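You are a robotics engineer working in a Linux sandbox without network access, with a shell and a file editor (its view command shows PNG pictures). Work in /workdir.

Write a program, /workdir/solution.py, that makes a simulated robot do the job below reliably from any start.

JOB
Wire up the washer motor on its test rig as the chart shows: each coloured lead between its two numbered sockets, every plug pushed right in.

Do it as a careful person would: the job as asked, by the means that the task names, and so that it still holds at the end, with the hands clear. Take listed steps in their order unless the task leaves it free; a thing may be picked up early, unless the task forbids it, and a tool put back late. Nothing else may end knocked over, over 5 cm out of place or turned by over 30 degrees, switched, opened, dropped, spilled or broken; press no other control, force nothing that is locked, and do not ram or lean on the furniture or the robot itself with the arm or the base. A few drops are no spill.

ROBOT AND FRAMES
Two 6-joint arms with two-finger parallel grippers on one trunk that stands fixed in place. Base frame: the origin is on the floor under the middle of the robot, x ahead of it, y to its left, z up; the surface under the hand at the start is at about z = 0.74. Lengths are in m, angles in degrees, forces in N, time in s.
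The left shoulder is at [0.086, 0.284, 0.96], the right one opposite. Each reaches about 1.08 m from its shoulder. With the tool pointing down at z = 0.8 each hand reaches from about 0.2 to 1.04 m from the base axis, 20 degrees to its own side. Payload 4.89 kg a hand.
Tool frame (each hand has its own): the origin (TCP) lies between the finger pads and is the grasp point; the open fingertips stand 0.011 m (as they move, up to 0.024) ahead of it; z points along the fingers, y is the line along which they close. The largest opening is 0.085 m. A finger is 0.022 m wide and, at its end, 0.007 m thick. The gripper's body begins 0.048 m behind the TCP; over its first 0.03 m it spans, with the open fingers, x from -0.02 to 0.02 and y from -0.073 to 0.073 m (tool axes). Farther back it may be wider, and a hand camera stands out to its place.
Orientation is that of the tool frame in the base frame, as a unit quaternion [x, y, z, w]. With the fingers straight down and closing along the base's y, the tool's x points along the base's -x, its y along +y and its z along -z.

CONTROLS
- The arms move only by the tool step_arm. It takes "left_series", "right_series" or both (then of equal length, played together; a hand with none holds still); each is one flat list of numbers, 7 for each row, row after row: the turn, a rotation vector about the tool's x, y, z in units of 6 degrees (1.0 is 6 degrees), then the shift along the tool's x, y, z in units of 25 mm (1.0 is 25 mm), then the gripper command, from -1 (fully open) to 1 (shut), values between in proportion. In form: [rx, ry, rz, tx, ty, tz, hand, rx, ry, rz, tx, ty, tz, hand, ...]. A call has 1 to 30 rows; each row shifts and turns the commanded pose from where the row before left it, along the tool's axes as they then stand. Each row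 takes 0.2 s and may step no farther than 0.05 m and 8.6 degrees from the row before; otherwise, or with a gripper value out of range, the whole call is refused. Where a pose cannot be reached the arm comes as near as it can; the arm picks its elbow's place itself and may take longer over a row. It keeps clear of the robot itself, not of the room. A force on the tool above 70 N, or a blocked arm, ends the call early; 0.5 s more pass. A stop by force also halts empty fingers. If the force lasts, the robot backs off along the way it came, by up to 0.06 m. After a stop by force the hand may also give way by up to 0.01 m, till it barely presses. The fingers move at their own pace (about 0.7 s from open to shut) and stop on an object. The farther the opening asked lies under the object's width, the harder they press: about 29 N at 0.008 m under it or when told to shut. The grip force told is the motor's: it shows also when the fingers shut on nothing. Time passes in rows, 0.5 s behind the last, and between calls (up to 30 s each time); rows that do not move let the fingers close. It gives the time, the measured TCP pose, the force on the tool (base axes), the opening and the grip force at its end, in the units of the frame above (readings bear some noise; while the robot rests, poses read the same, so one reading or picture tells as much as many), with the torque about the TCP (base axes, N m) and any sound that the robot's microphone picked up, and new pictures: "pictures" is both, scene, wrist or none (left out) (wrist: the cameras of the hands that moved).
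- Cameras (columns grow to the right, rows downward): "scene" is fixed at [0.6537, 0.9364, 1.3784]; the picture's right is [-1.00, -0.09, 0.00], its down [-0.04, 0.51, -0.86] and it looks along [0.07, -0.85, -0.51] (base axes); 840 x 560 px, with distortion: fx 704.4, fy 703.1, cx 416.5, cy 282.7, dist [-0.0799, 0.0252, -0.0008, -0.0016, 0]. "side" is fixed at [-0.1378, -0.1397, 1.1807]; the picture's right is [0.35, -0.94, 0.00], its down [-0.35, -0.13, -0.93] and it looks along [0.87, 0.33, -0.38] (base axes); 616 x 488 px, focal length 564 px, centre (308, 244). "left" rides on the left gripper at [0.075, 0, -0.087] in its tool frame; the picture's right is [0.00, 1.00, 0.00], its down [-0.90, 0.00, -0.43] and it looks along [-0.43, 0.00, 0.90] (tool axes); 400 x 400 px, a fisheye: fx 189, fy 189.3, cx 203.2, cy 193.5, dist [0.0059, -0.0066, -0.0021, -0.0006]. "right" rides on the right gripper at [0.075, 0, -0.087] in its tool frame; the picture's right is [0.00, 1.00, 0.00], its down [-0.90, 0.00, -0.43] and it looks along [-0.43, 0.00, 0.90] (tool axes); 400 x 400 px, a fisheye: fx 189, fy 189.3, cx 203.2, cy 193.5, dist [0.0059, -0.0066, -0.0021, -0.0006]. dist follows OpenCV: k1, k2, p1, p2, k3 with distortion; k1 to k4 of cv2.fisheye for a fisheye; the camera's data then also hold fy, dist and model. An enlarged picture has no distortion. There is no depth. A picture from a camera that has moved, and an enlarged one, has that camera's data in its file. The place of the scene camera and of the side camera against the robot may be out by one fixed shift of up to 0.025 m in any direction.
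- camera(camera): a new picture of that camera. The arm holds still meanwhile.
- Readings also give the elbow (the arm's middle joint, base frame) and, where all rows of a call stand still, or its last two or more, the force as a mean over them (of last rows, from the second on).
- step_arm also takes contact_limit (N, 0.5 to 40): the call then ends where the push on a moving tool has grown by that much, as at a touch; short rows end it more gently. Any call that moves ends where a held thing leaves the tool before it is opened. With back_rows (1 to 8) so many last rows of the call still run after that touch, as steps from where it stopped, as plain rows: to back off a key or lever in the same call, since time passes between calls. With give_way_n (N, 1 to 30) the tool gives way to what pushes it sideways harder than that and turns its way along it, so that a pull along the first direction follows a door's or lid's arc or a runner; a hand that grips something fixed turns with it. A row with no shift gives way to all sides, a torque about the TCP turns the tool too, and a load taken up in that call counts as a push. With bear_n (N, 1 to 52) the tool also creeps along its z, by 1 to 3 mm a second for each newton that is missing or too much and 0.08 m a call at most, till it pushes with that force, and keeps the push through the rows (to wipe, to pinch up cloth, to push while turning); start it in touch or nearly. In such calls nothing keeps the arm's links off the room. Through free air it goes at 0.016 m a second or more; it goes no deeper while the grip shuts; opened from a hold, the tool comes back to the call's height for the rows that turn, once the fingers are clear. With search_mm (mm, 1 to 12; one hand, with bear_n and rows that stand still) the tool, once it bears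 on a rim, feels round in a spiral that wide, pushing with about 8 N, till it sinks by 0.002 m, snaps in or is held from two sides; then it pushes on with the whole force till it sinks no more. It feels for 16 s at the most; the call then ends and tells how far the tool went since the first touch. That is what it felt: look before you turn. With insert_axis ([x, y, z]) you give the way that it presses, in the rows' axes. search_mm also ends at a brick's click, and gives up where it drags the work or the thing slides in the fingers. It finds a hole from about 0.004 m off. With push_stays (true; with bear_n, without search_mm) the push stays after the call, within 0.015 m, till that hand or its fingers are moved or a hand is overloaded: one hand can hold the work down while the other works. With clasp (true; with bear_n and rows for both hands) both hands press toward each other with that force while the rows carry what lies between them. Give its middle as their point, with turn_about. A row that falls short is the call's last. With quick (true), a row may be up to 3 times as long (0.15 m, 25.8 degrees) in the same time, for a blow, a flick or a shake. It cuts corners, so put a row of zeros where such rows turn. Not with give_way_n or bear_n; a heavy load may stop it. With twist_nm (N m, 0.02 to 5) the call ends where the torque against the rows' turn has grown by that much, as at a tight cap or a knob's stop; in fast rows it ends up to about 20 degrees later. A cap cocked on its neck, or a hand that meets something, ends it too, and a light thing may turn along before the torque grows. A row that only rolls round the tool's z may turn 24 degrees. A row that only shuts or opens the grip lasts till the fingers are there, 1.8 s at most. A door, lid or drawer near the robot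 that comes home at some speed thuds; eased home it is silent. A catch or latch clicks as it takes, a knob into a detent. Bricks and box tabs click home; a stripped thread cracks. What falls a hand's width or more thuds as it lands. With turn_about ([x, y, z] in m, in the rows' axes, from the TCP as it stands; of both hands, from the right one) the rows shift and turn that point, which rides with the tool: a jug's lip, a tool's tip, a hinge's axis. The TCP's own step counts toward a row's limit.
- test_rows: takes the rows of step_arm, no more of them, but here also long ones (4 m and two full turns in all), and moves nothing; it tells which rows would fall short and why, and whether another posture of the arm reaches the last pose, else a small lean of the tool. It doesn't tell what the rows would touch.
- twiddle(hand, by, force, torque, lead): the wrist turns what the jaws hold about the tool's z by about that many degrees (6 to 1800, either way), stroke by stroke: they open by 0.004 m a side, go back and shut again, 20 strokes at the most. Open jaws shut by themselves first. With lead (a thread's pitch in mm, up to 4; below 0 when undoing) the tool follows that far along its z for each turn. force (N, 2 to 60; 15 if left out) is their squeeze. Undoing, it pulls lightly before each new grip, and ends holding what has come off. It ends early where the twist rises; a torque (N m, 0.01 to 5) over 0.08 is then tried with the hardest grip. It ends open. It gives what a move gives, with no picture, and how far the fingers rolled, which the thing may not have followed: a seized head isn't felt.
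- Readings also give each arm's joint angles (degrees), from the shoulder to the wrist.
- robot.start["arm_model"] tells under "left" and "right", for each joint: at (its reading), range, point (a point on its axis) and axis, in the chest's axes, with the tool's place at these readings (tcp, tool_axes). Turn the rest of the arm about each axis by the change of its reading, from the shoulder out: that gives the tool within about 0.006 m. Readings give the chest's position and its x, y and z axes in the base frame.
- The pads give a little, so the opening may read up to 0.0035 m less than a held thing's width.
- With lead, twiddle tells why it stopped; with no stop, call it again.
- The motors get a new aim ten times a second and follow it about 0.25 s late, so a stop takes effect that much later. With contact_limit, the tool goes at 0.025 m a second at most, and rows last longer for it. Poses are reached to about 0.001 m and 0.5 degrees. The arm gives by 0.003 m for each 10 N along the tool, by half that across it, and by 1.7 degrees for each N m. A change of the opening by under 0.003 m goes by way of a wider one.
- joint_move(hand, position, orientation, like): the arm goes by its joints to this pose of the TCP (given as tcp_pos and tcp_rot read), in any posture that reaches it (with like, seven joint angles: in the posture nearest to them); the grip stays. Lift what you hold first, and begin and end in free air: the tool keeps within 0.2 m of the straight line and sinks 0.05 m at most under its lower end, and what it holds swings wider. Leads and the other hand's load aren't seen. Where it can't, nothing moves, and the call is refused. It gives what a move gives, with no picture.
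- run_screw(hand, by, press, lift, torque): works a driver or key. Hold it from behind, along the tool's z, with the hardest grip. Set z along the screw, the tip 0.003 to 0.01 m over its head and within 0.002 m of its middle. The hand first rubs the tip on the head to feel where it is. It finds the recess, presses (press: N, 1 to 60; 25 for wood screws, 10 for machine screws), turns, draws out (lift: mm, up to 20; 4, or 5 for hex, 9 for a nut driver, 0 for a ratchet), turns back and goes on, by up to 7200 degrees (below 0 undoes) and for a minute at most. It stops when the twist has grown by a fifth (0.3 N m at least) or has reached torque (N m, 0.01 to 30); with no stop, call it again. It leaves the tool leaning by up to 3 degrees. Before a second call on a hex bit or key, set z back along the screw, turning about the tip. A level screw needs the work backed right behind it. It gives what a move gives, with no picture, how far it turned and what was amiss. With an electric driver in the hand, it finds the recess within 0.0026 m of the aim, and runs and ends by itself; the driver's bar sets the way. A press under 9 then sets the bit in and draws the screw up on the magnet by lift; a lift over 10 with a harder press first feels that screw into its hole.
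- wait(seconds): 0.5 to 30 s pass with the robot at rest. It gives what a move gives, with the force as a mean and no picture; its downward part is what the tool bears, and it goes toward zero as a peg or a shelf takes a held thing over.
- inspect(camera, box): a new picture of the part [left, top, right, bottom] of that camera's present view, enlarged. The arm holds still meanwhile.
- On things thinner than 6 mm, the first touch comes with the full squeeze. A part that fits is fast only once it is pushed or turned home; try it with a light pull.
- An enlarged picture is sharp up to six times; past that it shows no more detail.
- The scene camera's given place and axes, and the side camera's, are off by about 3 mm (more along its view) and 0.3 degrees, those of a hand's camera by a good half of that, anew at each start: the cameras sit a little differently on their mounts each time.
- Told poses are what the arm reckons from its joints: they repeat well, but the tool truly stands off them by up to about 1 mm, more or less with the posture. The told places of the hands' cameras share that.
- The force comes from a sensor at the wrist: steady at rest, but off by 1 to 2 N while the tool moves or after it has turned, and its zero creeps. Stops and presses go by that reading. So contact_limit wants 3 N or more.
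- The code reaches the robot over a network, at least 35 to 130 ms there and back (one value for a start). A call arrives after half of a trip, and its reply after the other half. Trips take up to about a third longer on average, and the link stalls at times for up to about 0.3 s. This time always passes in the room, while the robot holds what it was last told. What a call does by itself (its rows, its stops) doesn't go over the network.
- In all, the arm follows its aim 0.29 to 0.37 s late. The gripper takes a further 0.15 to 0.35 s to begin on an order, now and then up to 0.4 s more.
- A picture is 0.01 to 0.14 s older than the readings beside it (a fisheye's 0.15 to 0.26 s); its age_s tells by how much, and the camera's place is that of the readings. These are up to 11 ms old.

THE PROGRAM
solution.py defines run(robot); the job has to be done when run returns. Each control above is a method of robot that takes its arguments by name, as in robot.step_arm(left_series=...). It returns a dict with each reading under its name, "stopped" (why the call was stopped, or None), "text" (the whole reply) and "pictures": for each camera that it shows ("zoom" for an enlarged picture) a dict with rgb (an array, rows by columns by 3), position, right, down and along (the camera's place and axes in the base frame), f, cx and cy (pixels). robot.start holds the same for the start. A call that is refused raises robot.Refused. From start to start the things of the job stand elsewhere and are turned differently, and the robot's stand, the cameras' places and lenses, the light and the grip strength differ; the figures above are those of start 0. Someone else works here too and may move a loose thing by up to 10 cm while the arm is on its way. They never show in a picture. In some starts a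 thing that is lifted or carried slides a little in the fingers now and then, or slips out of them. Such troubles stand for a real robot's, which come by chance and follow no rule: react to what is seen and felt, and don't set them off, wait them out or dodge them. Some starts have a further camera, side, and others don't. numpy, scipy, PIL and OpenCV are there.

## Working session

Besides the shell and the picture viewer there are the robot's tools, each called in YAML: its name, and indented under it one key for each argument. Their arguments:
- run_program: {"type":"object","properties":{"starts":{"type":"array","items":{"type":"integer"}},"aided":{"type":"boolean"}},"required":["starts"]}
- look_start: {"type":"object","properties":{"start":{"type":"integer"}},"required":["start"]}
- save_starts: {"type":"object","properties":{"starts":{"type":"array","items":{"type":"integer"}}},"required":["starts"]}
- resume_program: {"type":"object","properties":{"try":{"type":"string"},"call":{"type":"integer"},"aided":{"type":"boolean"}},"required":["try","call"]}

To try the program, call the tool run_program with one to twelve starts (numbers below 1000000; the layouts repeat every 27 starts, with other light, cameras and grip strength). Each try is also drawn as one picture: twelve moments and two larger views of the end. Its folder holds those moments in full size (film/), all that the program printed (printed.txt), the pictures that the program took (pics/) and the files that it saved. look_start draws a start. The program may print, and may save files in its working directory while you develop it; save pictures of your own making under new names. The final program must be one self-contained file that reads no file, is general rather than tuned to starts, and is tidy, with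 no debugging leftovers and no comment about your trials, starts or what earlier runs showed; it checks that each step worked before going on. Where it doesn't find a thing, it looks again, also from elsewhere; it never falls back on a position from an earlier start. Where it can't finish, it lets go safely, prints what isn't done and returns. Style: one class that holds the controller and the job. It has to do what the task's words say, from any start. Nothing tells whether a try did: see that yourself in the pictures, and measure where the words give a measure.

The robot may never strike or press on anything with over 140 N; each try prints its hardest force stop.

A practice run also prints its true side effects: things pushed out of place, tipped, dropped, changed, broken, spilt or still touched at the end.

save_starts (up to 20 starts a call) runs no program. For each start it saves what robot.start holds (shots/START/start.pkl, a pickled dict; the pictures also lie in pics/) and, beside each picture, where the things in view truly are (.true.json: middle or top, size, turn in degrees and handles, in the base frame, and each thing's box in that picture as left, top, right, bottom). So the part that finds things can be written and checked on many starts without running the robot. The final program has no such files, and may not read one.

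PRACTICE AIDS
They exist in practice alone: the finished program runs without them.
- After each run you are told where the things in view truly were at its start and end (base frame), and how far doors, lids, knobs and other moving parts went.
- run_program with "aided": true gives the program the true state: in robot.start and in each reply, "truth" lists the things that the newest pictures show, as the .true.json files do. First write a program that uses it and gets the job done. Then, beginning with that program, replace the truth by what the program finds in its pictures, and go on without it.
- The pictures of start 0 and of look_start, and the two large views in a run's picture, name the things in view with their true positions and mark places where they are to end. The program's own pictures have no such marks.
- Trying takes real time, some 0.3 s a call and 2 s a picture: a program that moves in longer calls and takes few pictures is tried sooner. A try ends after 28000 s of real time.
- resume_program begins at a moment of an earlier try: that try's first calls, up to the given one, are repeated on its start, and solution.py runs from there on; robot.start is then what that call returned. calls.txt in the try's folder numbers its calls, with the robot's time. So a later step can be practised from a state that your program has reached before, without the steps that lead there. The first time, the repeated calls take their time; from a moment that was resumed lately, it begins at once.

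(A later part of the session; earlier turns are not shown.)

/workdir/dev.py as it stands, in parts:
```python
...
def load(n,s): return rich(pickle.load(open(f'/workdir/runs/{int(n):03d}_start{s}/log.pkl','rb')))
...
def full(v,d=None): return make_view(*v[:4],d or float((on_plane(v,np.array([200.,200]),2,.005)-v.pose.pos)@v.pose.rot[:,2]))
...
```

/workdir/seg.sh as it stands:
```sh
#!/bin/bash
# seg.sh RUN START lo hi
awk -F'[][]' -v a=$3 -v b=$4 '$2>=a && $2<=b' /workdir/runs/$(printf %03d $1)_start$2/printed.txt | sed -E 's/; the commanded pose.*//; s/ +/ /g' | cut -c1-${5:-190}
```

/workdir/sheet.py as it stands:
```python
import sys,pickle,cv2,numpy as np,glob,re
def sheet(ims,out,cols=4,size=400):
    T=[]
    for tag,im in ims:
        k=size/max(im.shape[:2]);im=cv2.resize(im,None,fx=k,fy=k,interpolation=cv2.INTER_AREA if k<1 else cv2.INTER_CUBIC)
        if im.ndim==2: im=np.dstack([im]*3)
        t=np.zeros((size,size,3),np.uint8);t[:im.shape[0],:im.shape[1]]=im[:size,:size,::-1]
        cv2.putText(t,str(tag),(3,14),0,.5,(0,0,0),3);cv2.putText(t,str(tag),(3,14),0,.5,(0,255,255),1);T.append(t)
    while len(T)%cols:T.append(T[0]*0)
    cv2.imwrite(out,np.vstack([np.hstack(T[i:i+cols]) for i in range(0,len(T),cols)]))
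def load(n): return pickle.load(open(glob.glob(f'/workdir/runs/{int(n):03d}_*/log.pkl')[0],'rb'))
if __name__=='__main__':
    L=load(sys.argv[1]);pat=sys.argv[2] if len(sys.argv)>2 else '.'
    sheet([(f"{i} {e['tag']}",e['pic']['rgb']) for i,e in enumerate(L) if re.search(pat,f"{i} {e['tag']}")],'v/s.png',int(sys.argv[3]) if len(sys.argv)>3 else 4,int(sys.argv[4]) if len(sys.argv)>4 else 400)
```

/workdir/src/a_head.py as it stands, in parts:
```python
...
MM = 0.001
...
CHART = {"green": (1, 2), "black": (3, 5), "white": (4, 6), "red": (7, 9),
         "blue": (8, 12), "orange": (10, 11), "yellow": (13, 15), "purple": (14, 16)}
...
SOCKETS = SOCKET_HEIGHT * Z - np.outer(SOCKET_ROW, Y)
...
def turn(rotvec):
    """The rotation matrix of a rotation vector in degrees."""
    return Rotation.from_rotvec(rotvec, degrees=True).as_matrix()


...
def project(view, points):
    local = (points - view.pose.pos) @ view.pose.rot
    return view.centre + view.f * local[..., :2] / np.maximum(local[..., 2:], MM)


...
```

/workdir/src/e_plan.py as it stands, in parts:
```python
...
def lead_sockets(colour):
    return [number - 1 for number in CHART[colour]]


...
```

```bash
cd /workdir && cat >> dev.py <<'E'

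def mosaic(V,z=.008,k=2000):
    """top view of the bench from survey views; x up, y left"""
    ys=np.arange(.17,-.72,-1/k);xs=np.arange(.01,-.32,-1/k)
    P=np.stack([*np.meshgrid(xs,ys,indexing='ij'),np.full((len(xs),len(ys)),z)],-1)
    out=np.zeros(P.shape,np.uint8);best=np.full(P.shape[:2],1e9)
    for v in V:
        q=project(v,P);d=abs(q-200).max(-1);m=(d<best)&(d<200)
        out[m]=cv2.remap(v.rgb,q.astype(np.float32),None,cv2.INTER_LINEAR)[m];best[m]=d[m]
    return out
def mpx(p,k=2000): return (int((.17-p[1])*k),int((.01-p[0])*k))
def surveys(n,s,which,k=1000):
    S_=[e for e in load(n,s) if e[0]=='survey'];out=[]
    for w in which:
        e=S_[w] if w<=0 else min(S_,key=lambda e:abs(e[1]-w))
        im=mosaic(e[2],k=k)
        for p in e[3]: cv2.line(im,mpx(p.face+.016*p.axis,k),mpx(p.face+.026*p.axis,k),(0,255,255),1)
        cv2.putText(im,f's{s} call {e[1]}',(4,14),0,.5,(255,255,0),1);out.append(im)
    return out
def tile(ims,cols,name='v/s.png'):
    ims=ims+[0*ims[0]]*(-len(ims)%cols)
    cv2.imwrite(name,np.vstack([np.hstack(ims[i:i+cols]) for i in range(0,len(ims),cols)])[...,::-1])
E
cat > top.py <<'E'
# top.py RUN START:call,call START:... : bench mosaics (0 = first, -1 = last)
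from dev import *
ims=[]
for a in sys.argv[2:]:
    s,w=a.split(':');ims+=surveys(sys.argv[1],s,[int(x) for x in w.split(',')])
tile(ims,2)
E
python3 top.py 10 0:0,-1 1:0,-1 2:0,-1 3:0,-1 4:0,-1 5:0,-1
```

```text
(no output)
```

View /workdir/v/s.png

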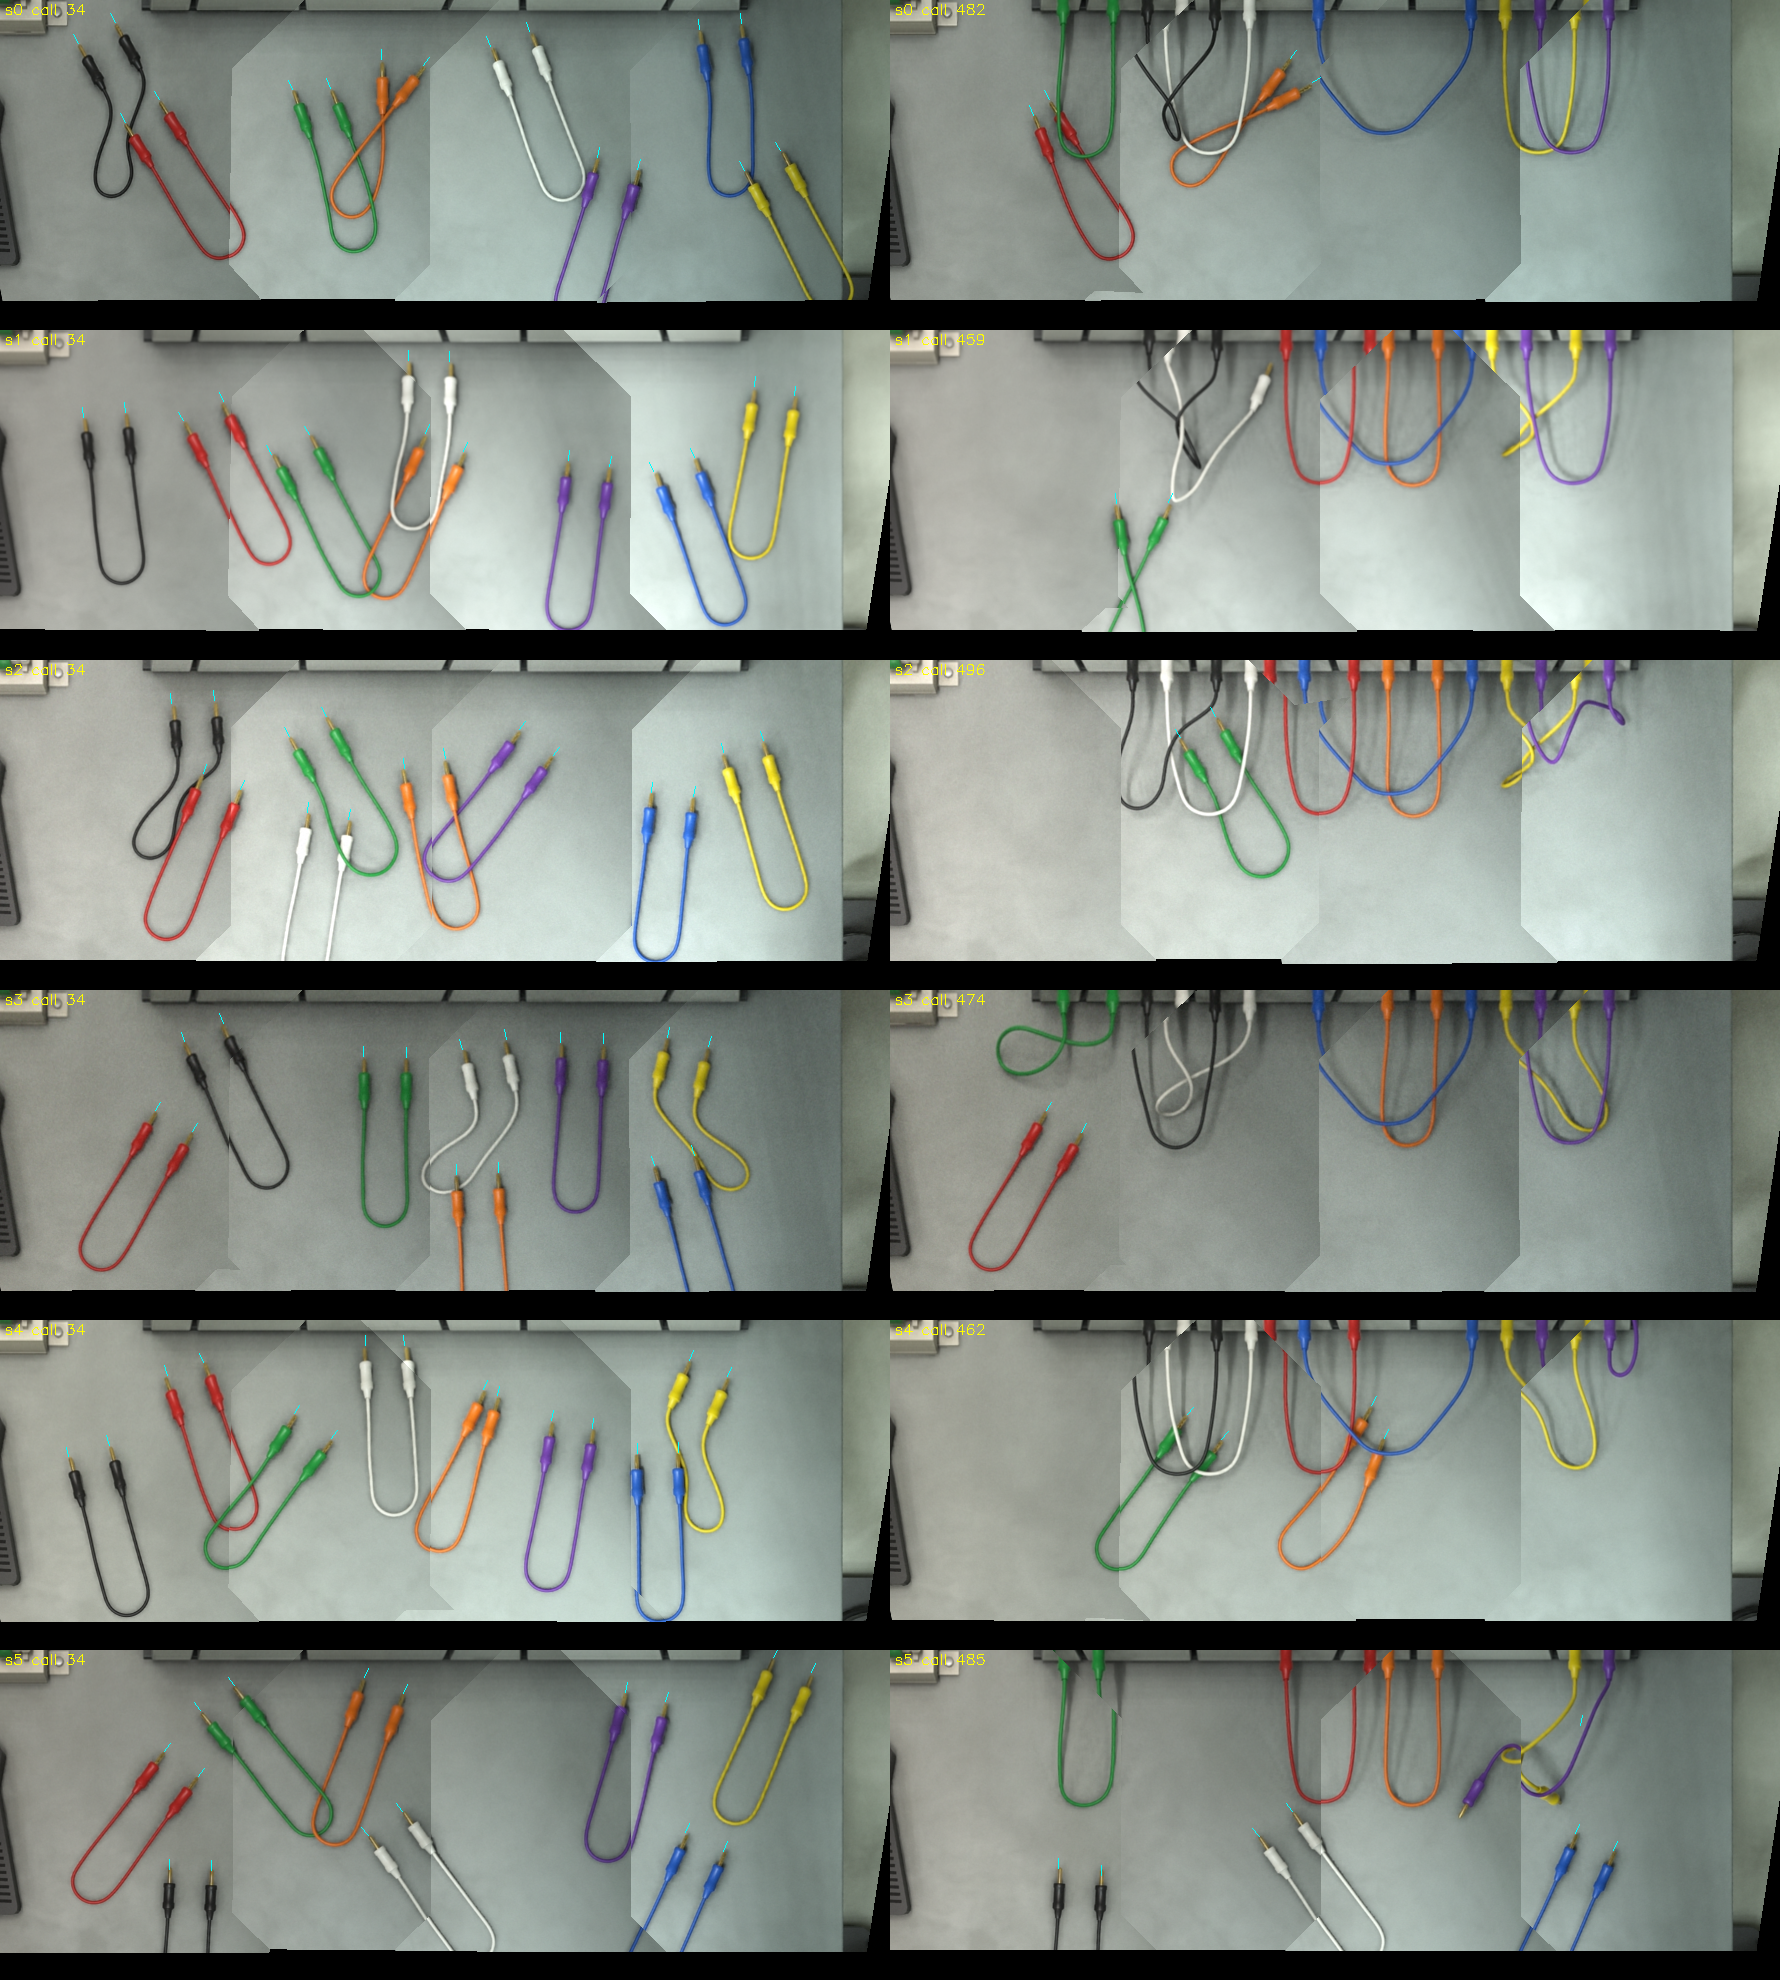

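```bash
cd /workdir && cat > twins.py <<'E'
# twins.py RUN starts : the bench before and after each second plug
from dev import *
n=sys.argv[1];ims=[]
for s in sys.argv[2:]:
    txt=open(f'runs/{int(n):03d}_start{s}/printed.txt').read()
    S_=[e for e in load(n,s) if e[0]=='survey'];seen={}
    steps=re.split(r'(?=\[\d+\] STEP)',txt)[1:]
    for st in steps:
        c,col,sock=re.match(r'\[(\d+)\] STEP (\w+) -> (\d+)',st).groups()
        if 'push' not in st: continue
        if col not in seen: seen[col]='H' if 'hoist' in st else '-';continue
        i=min(range(len(S_)),key=lambda i:abs(S_[i][1]-int(c)));k=620
        u=mpx(SOCKETS[lead_sockets(col)].mean(0),k)[0];w=int(.18*k)
        pair=[np.pad(mosaic(S_[min(j,len(S_)-1)][2],k=k),((0,0),(w,w),(0,0)))[:,u:u+2*w] for j in (i,i+1)]
        im=np.ascontiguousarray(np.hstack(pair));im[:,-3:]=0
        cv2.putText(im,f's{s} {c} {col}->{sock} {seen[col]}',(4,200),0,.45,(255,255,0),1);ims.append(im)
tile(ims,4)
E
python3 twins.py 10 0 1 2 3 4 5
```

```text
(no output)
```

View /workdir/v/s.png

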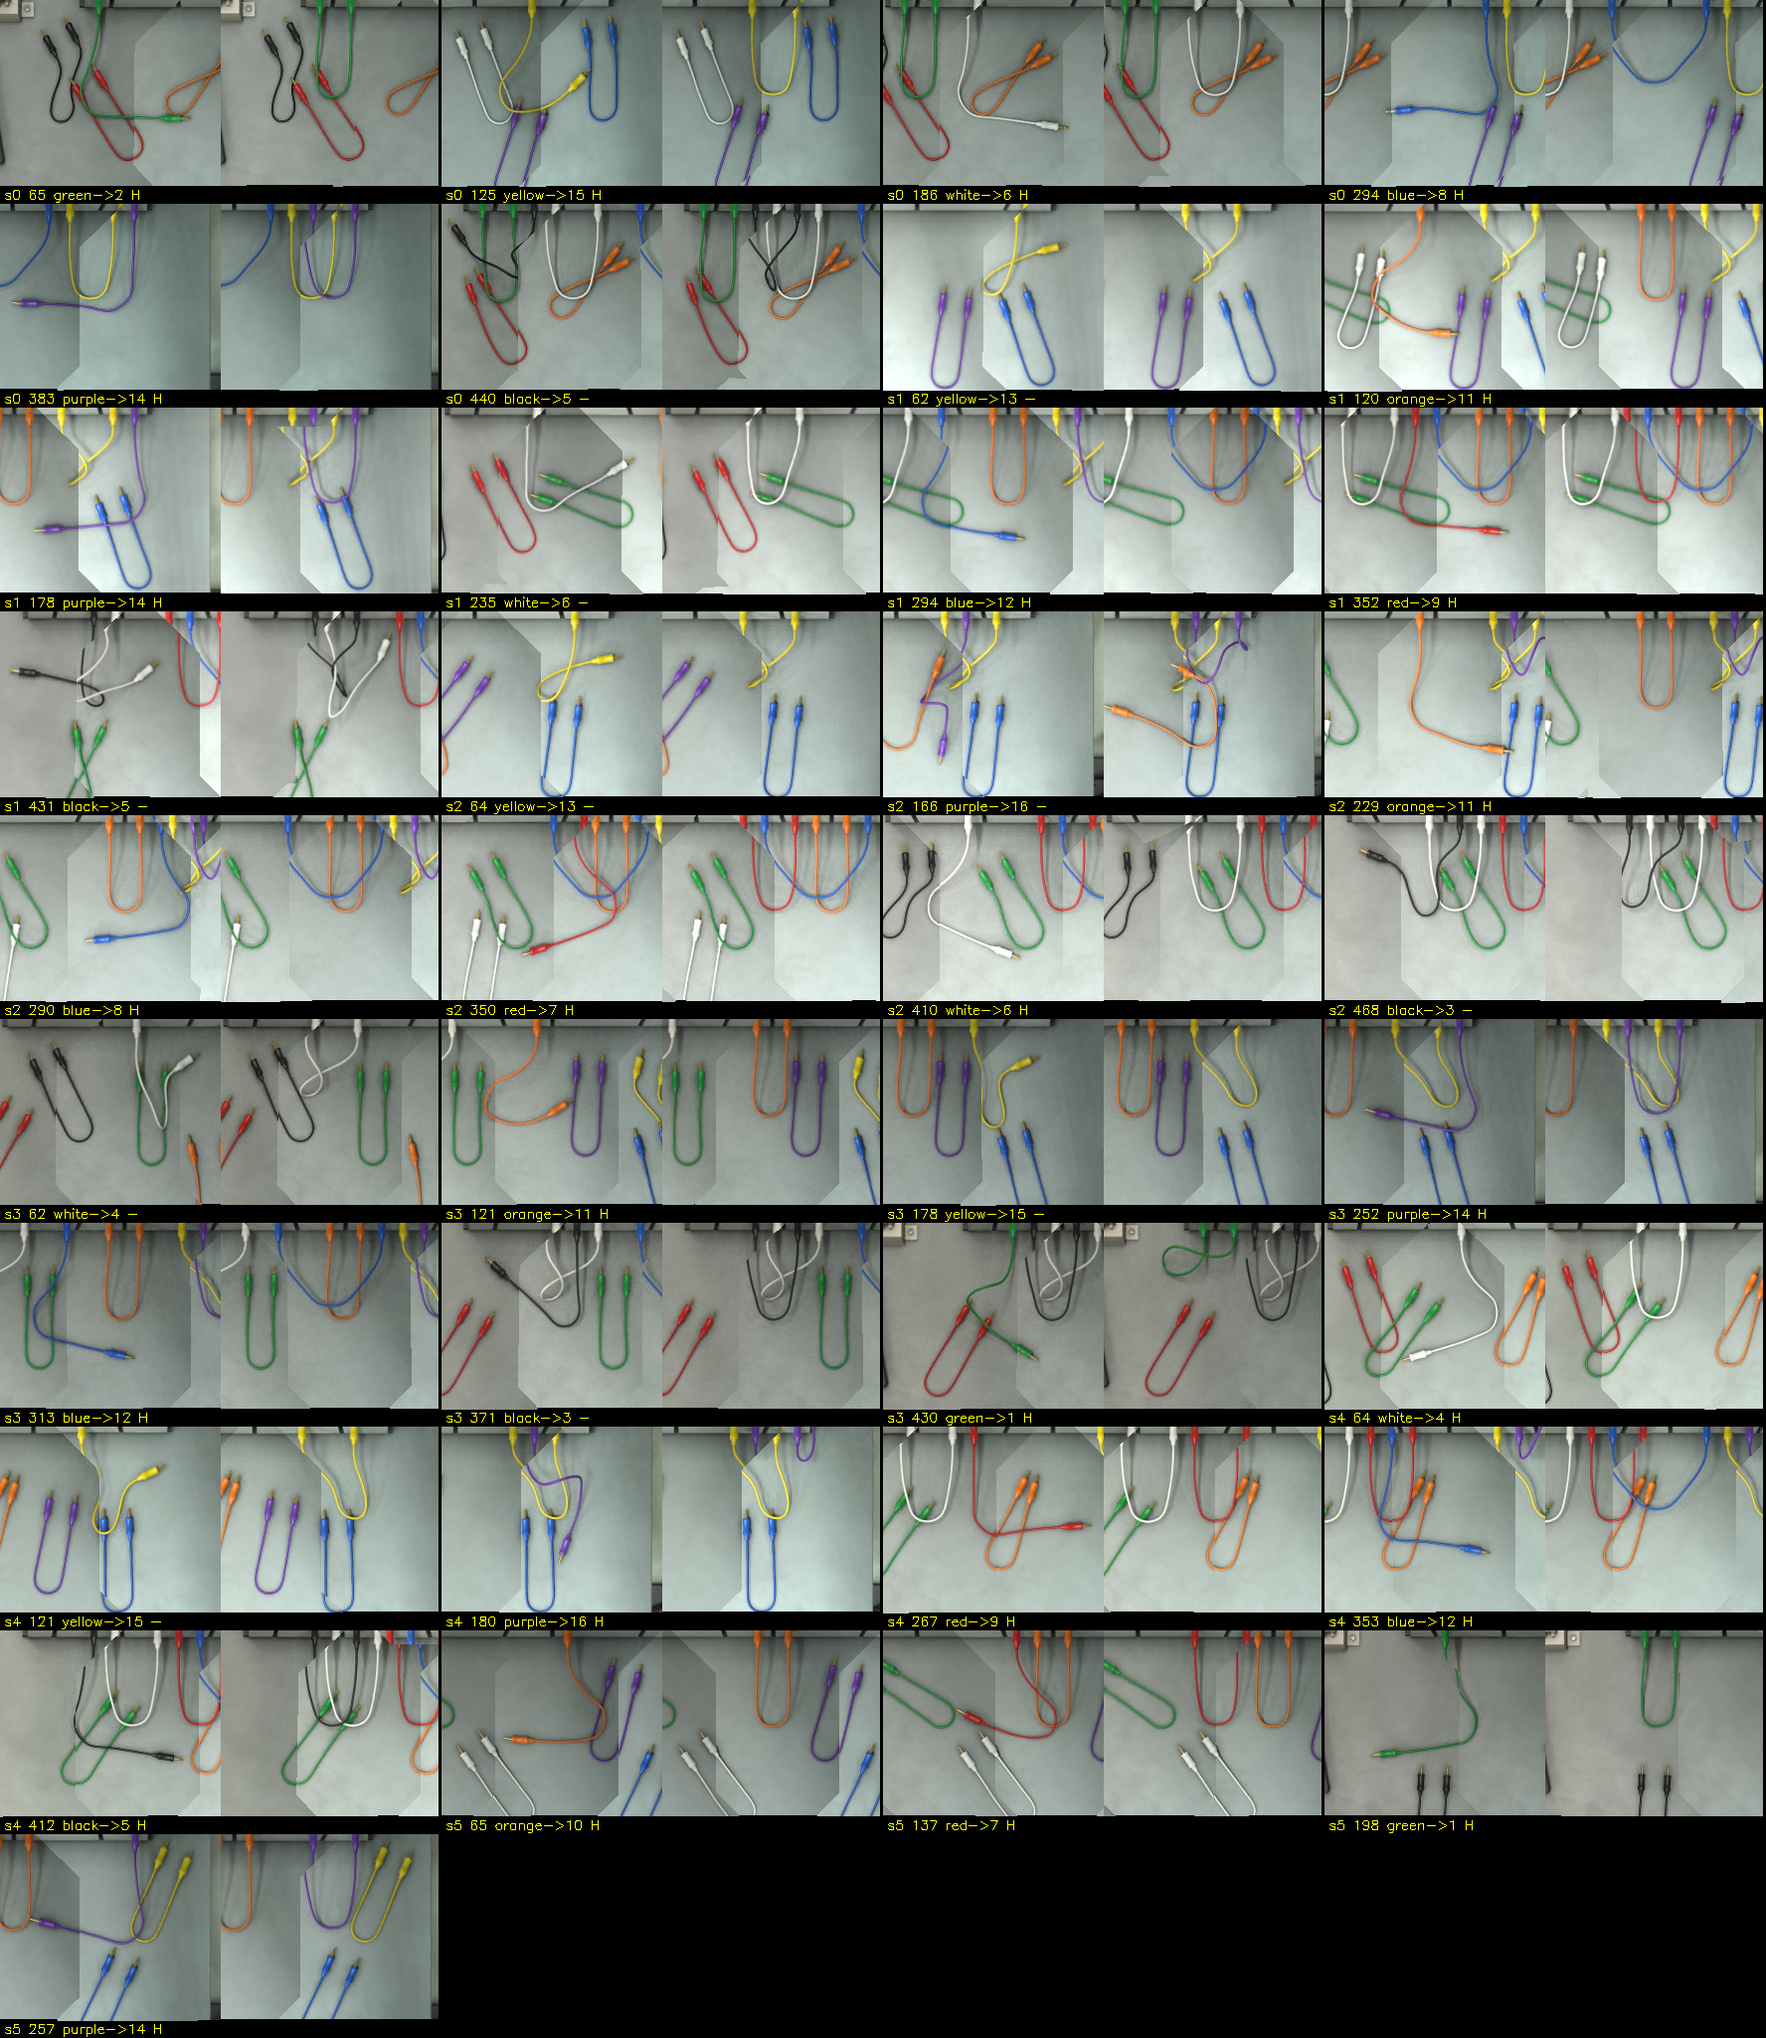

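```bash
cd /workdir && ./seg.sh 10 0 482 520 230; ./seg.sh 10 4 440 480 200; python3 - <<'E'
from dev import *
from collections import defaultdict
A=defaultdict(list);B=defaultdict(list);C=defaultdict(list);D=defaultdict(list)
for s in range(6):
    L=load(10,s)
    for e in L:
        if e[0]=='examine':
            for p in e[3]: A[p.colour].append(p.score)
        if e[0]=='survey':
            for p in e[3]: B[p.colour].append(p.score)
        if e[0]=='hover': C[e[4].colour].append(e[4].score)
        if e[0]=='held': D[e[4].colour].append(e[4].score)
for c in CHART: print(c,'exam',np.sort(A[c]).round(2)[:9],'survey',np.percentile(B[c],[0,5,50]).round(2),'hover',min(C[c]).round(2),'held',min(D[c]).round(2))
E
```

```text
[482] STEP orange -> 11 [ -80.9 -238.2 5.5] score 0.87 cost 1.18 loose 4+12 t 852.5
[488] plug [ -82. -238.3 5.8] head -62 pitch -1 score 0.99 cost 0.54 clutter 0.31 open 11 in hand [-93.9 4.1 20.7] tilt 0 TUG [-32.2 76.5 -0. ]
[491] hover [-0.1 0.1 -0.1] 1.00 down [ 0.7 -0.3 -0.3] [-1.3 -1.1 1. ]
[492] shut 0.0021 [-1.3 -1.3 1.5]
[494] text: stopped in row 9 (left hand): the force on the tool changed by as much as was asked
[497] text: heard: pop | stopped in row 5 (left hand): the force on the tool passed its limit at 87 N (the readings are from after the stop)
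[440] STEP orange -> 11 [ -81.6 -322.8 5.5] score 0.86 cost 1.02 loose 4+12 t 767.5
[446] plug [ -80.9 -323.8 5.5] head -16 pitch -1 score 0.95 cost 0.21 clutter 0.06 open 11 in hand [-59.1 -1.5 18.8] tilt 0 TUG [-45.6 11.5 -0. ]
[449] hover [ 1.3 0.1 -0. ] 0.90 down [ 0.5 -0.2 0.8] [0.8 0.1 0.9]
[450] shut 0.0028 [0.5 0.2 1. ]
[462] STEP orange -> 11 [-123.1 -318.1 5.5] score 0.86 cost 0.62 loose 4+12 t 804.7
[468] plug [-123.8 -317.5 6.6] head -20 pitch 3 score 0.89 cost 0.05 clutter 0.05 open 18 in hand [-14.5 0. 25.7] tilt 18 
[471] hover [ 0.1 0.1 -0.1] 1.00 down [-0.1 0.2 0. ] [-0.6 1. -0.8]
[472] shut 0.0116 [-0.6 1. -0.6]
[473] hoist [-195. -316. 0.]
[478] held [0. 0. 0.1] [-0. -0. -2.5] 0.93 w 0.0116
[480] enter [-12.1 -0.3 0.7] [-2.3 -0.6 2.6]
green exam [0.78 0.9  0.91 0.91 0.91 0.92 0.98 0.99 0.99] survey [0.45 0.76 0.95] hover 0.9 held 0.86
black exam [0.97 0.97 0.98 0.98 0.98 0.98 0.98 0.99 0.99] survey [0.59 0.64 0.98] hover 0.9 held 0.95
white exam [0.37 0.95 0.99 1.02 1.03 1.03 1.04 1.05 1.05] survey [0.84 0.89 0.98] hover 0.91 held 0.84
red exam [0.92 0.96 0.98 0.99 0.99 0.99 0.99 0.99 0.99] survey [0.56 0.8  0.94] hover 1.0 held 0.95
blue exam [0.94 0.94 0.94 0.98 0.98 0.99 0.99 0.99 0.99] survey [0.74 0.78 0.94] hover 1.0 held 0.93
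orange exam [0.78 0.87 0.89 0.92 0.95 0.95 0.96 0.96 0.96] survey [0.74 0.8  0.88] hover 0.9 held 0.93
yellow exam [0.4  0.44 0.46 0.47 0.47 0.47 0.48 0.48 0.48] survey [0.48 0.52 0.9 ] hover 0.48 held 0.87
purple exam [0.85 0.86 0.97 0.97 0.98 0.99 1.   1.   1.  ] survey [0.68 0.86 0.97] hover 0.0 held 0.87
```

```bash
cd /workdir && tail -32 runs/010_start4/printed.txt | cut -c1-220; tail -8 runs/010_start0/calls.txt | cut -c1-260; tail -22 runs/010_start0/printed.txt | cut -c1-200; ls runs/010_start0 runs/010_start0/film
```

```text
[440] STEP orange -> 11 [ -81.6 -322.8    5.5] score 0.86 cost 1.02 loose 4+12 t 767.5
[446]   plug [ -80.9 -323.8    5.5] head -16 pitch -1 score 0.95 cost 0.21 clutter 0.06 open 11 in hand [-59.1  -1.5  18.8] tilt 0 TUG [-45.6  11.5  -0. ]
[449]   hover [ 1.3  0.1 -0. ] 0.90 down [ 0.5 -0.2  0.8] [0.8 0.1 0.9]
[450]   shut 0.0028 [0.5 0.2 1. ]
[462] STEP orange -> 11 [-123.1 -318.1    5.5] score 0.86 cost 0.62 loose 4+12 t 804.7
[468]   plug [-123.8 -317.5    6.6] head -20 pitch 3 score 0.89 cost 0.05 clutter 0.05 open 18 in hand [-14.5   0.   25.7] tilt 18 
[471]   hover [ 0.1  0.1 -0.1] 1.00 down [-0.1  0.2  0. ] [-0.6  1.  -0.8]
[472]   shut 0.0116 [-0.6  1.  -0.6]
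[473]   hoist [-195. -316.    0.]
[478]   held [0.  0.  0.1] [-0.  -0.  -2.5] 0.93 w 0.0116
[480]   enter [-12.1  -0.3   0.7] [-2.3 -0.6  2.6]
[481]   push [-0.9  0.   0.7] [-17.5   0.4   5.3] True
[483]    text: stopped in row 5 (left hand): the held thing left the tool; the commanded pose is now the measured one
CRASH Traceback (most recent call last):
  File "solution.py", line 1003, in run
    MotorWiring(Counting(robot)).run()
    ~~~~~~~~~~~~~~~~~~~~~~~~~~~~~~~~^^
  File "solution.py", line 974, in run
    self.free_hand()
    ~~~~~~~~~~~~~~^^
  File "solution.py", line 908, in free_hand
    self.set_down()
    ~~~~~~~~~~~~~^^
  File "solution.py", line 903, in set_down
    self.move(*self.route(Pose(pose.pos + 0.04 * Z, pose.rot)), step=0.02)
    ~~~~~~~~~^^^^^^^^^^^^^^^^^^^^^^^^^^^^^^^^^^^^^^^^^^^^^^^^^^^^^^^^^^^^^
  File "solution.py", line 636, in move
    raise Setback(self.state["stopped"])
<run_path>.Setback: stopped in row 5 (left hand): the held thing left the tool; the commanded pose is now the measured one

REAL 725.7931025028229 CPU 59.922958342 {'step_arm': 542.1366858482361, 'inspect': 119.39182925224304} 02:40:33
                                                                                                                                                                                                                            
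490 866.8 s inspect
491 870.3 s step_arm
492 872.1 s step_arm
493 873.6 s step_arm
494 876.1 s step_arm
495 878.7 s step_arm
496 881.3 s step_arm
497 888.6 s step_arm
[492]   shut 0.0021 [-1.3 -1.3  1.5]
[494]    text: stopped in row 9 (left hand): the force on the tool changed by as much as was asked; the commanded pose now lies on the row's line, as far along as the tool got
[497]    text: heard: pop | stopped in row 5 (left hand): the force on the tool passed its limit at 87 N (the readings are from after the stop); the commanded pose is now the measured one
CRASH Traceback (most recent call last):
  File "solution.py", line 1003, in run
    MotorWiring(Counting(robot)).run()
    ~~~~~~~~~~~~~~~~~~~~~~~~~~~~~~~~^^
  File "solution.py", line 975, in run
    self.survey()
    ~~~~~~~~~~~^^
  File "solution.py", line 748, in survey
    views = [self.look_from(np.array([-0.14, y, 0]), 0.15, 0.47, 0, 0) for y in row]
             ~~~~~~~~~~~~~~^^^^^^^^^^^^^^^^^^^^^^^^^^^^^^^^^^^^^^^^^^^
  File "solution.py", line 698, in look_from
    self.move(*self.route(pose))
    ~~~~~~~~~^^^^^^^^^^^^^^^^^^^
  File "solution.py", line 636, in move
    raise Setback(self.state["stopped"])
<run_path>.Setback: stopped in row 5 (left hand): the force on the tool passed its limit at 87 N (the readings are from after the stop); the commanded pose is now the measured one

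REAL 731.4265484809875 CPU 60.343005028 {'step_arm': 556.225658416748, 'inspect': 112.39843416213989} 02:40:38
                                                                                                                                                                                                        
runs/010_start0:
calls.txt
film
film.png
log.pkl
pics
printed.txt
solution.py

runs/010_start0/film:
00_0s.png
01_35s.png
02_73s.png
03_98s.png
04_144s.png
05_206s.png
06_291s.png
07_406s.png
08_560s.png
09_658s.png
10_770s.png
11_889s.png
```

View /workdir/runs/010_start0/film/11_889s.png

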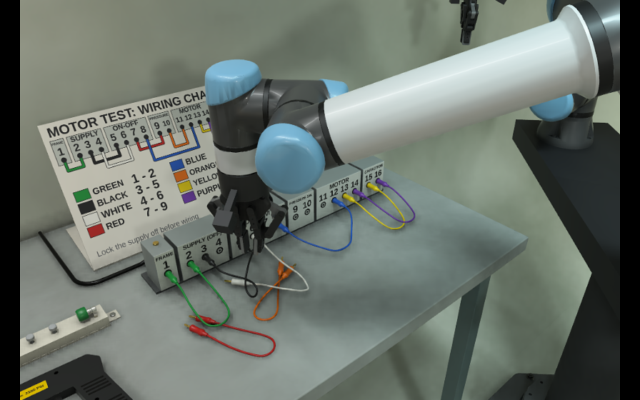

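```bash
cd /workdir && cat > land.py <<'E'
from dev import *
num=lambda s:np.array(s.split(),float)
for d in sorted(glob.glob(f'runs/{int(sys.argv[1]):03d}_*')):
    steps=re.split(r'(?=\[\d+\] STEP)',open(d+'/printed.txt').read())[1:]
    for a,b in zip(steps,steps[1:]):
        h=re.search(r'hoist \[(.*?)\]',a);p=re.search(r'plug \[(.*?)\] head (\S+)',b)
        ca,sa=re.search(r'STEP (\w+) -> (\d+)',a).groups();cb,sb=re.search(r'STEP (\w+) -> (\d+)',b).groups()
        if h and p and ca==cb and 'push' in a:
            side=1 if int(sa)>int(sb) else -1
            spot=num(h.group(1));face=num(p.group(1));hd=float(p.group(2));mid=face-14*turn(hd*Z)[:,0]
            print(d[9:],ca,f'spot x {spot[0]:.0f} off {side*(spot[1]-SOCKETS[int(sa)-1,1]/MM):.0f} -> dx {mid[0]-spot[0]:.0f} dy {side*(mid[1]-spot[1]):.0f} head {side*hd:.0f}')
E
python3 land.py 10 | sort -k7 -n
```

```text
start1 orange spot x -195 off -0 -> dx -4 dy 33 head 93
start3 green spot x -205 off 0 -> dx 9 dy -23 head -123
start3 orange spot x -135 off -0 -> dx 1 dy 32 head 57
start2 white spot x -205 off 10 -> dx -5 dy 43 head 110
start2 red spot x -195 off 20 -> dx -12 dy 43 head 108
start4 white spot x -205 off 30 -> dx 0 dy 37 head 106
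start0 yellow spot x -125 off 50 -> dx 2 dy 29 head 43
start5 orange spot x -185 off 50 -> dx 18 dy 25 head 85
start0 blue spot x -195 off 60 -> dx 18 dy 55 head 96
start2 blue spot x -205 off 60 -> dx 15 dy 32 head 95
start2 orange spot x -195 off 60 -> dx -17 dy 60 head 98
start3 blue spot x -195 off 60 -> dx -7 dy 28 head 102
start5 red spot x -125 off 60 -> dx -6 dy 14 head 63
start1 blue spot x -195 off 70 -> dx -4 dy 29 head 98
start5 green spot x -175 off 70 -> dx -15 dy 31 head 95
start0 white spot x -195 off 90 -> dx 2 dy 37 head 98
start4 black spot x -195 off 90 -> dx 1 dy 35 head 99
start4 purple spot x -195 off 90 -> dx 11 dy -31 head -160
start1 purple spot x -185 off 100 -> dx -2 dy 35 head 93
start1 red spot x -185 off 100 -> dx -4 dy 27 head 96
start3 purple spot x -145 off 100 -> dx 3 dy 25 head 74
start4 blue spot x -185 off 100 -> dx -5 dy 39 head 101
start5 purple spot x -185 off 100 -> dx 51 dy 43 head 75
start0 green spot x -175 off 110 -> dx -6 dy 12 head 89
start4 red spot x -155 off 140 -> dx 4 dy 27 head 86
start0 purple spot x -145 off 150 -> dx -5 dy 20 head 88
```

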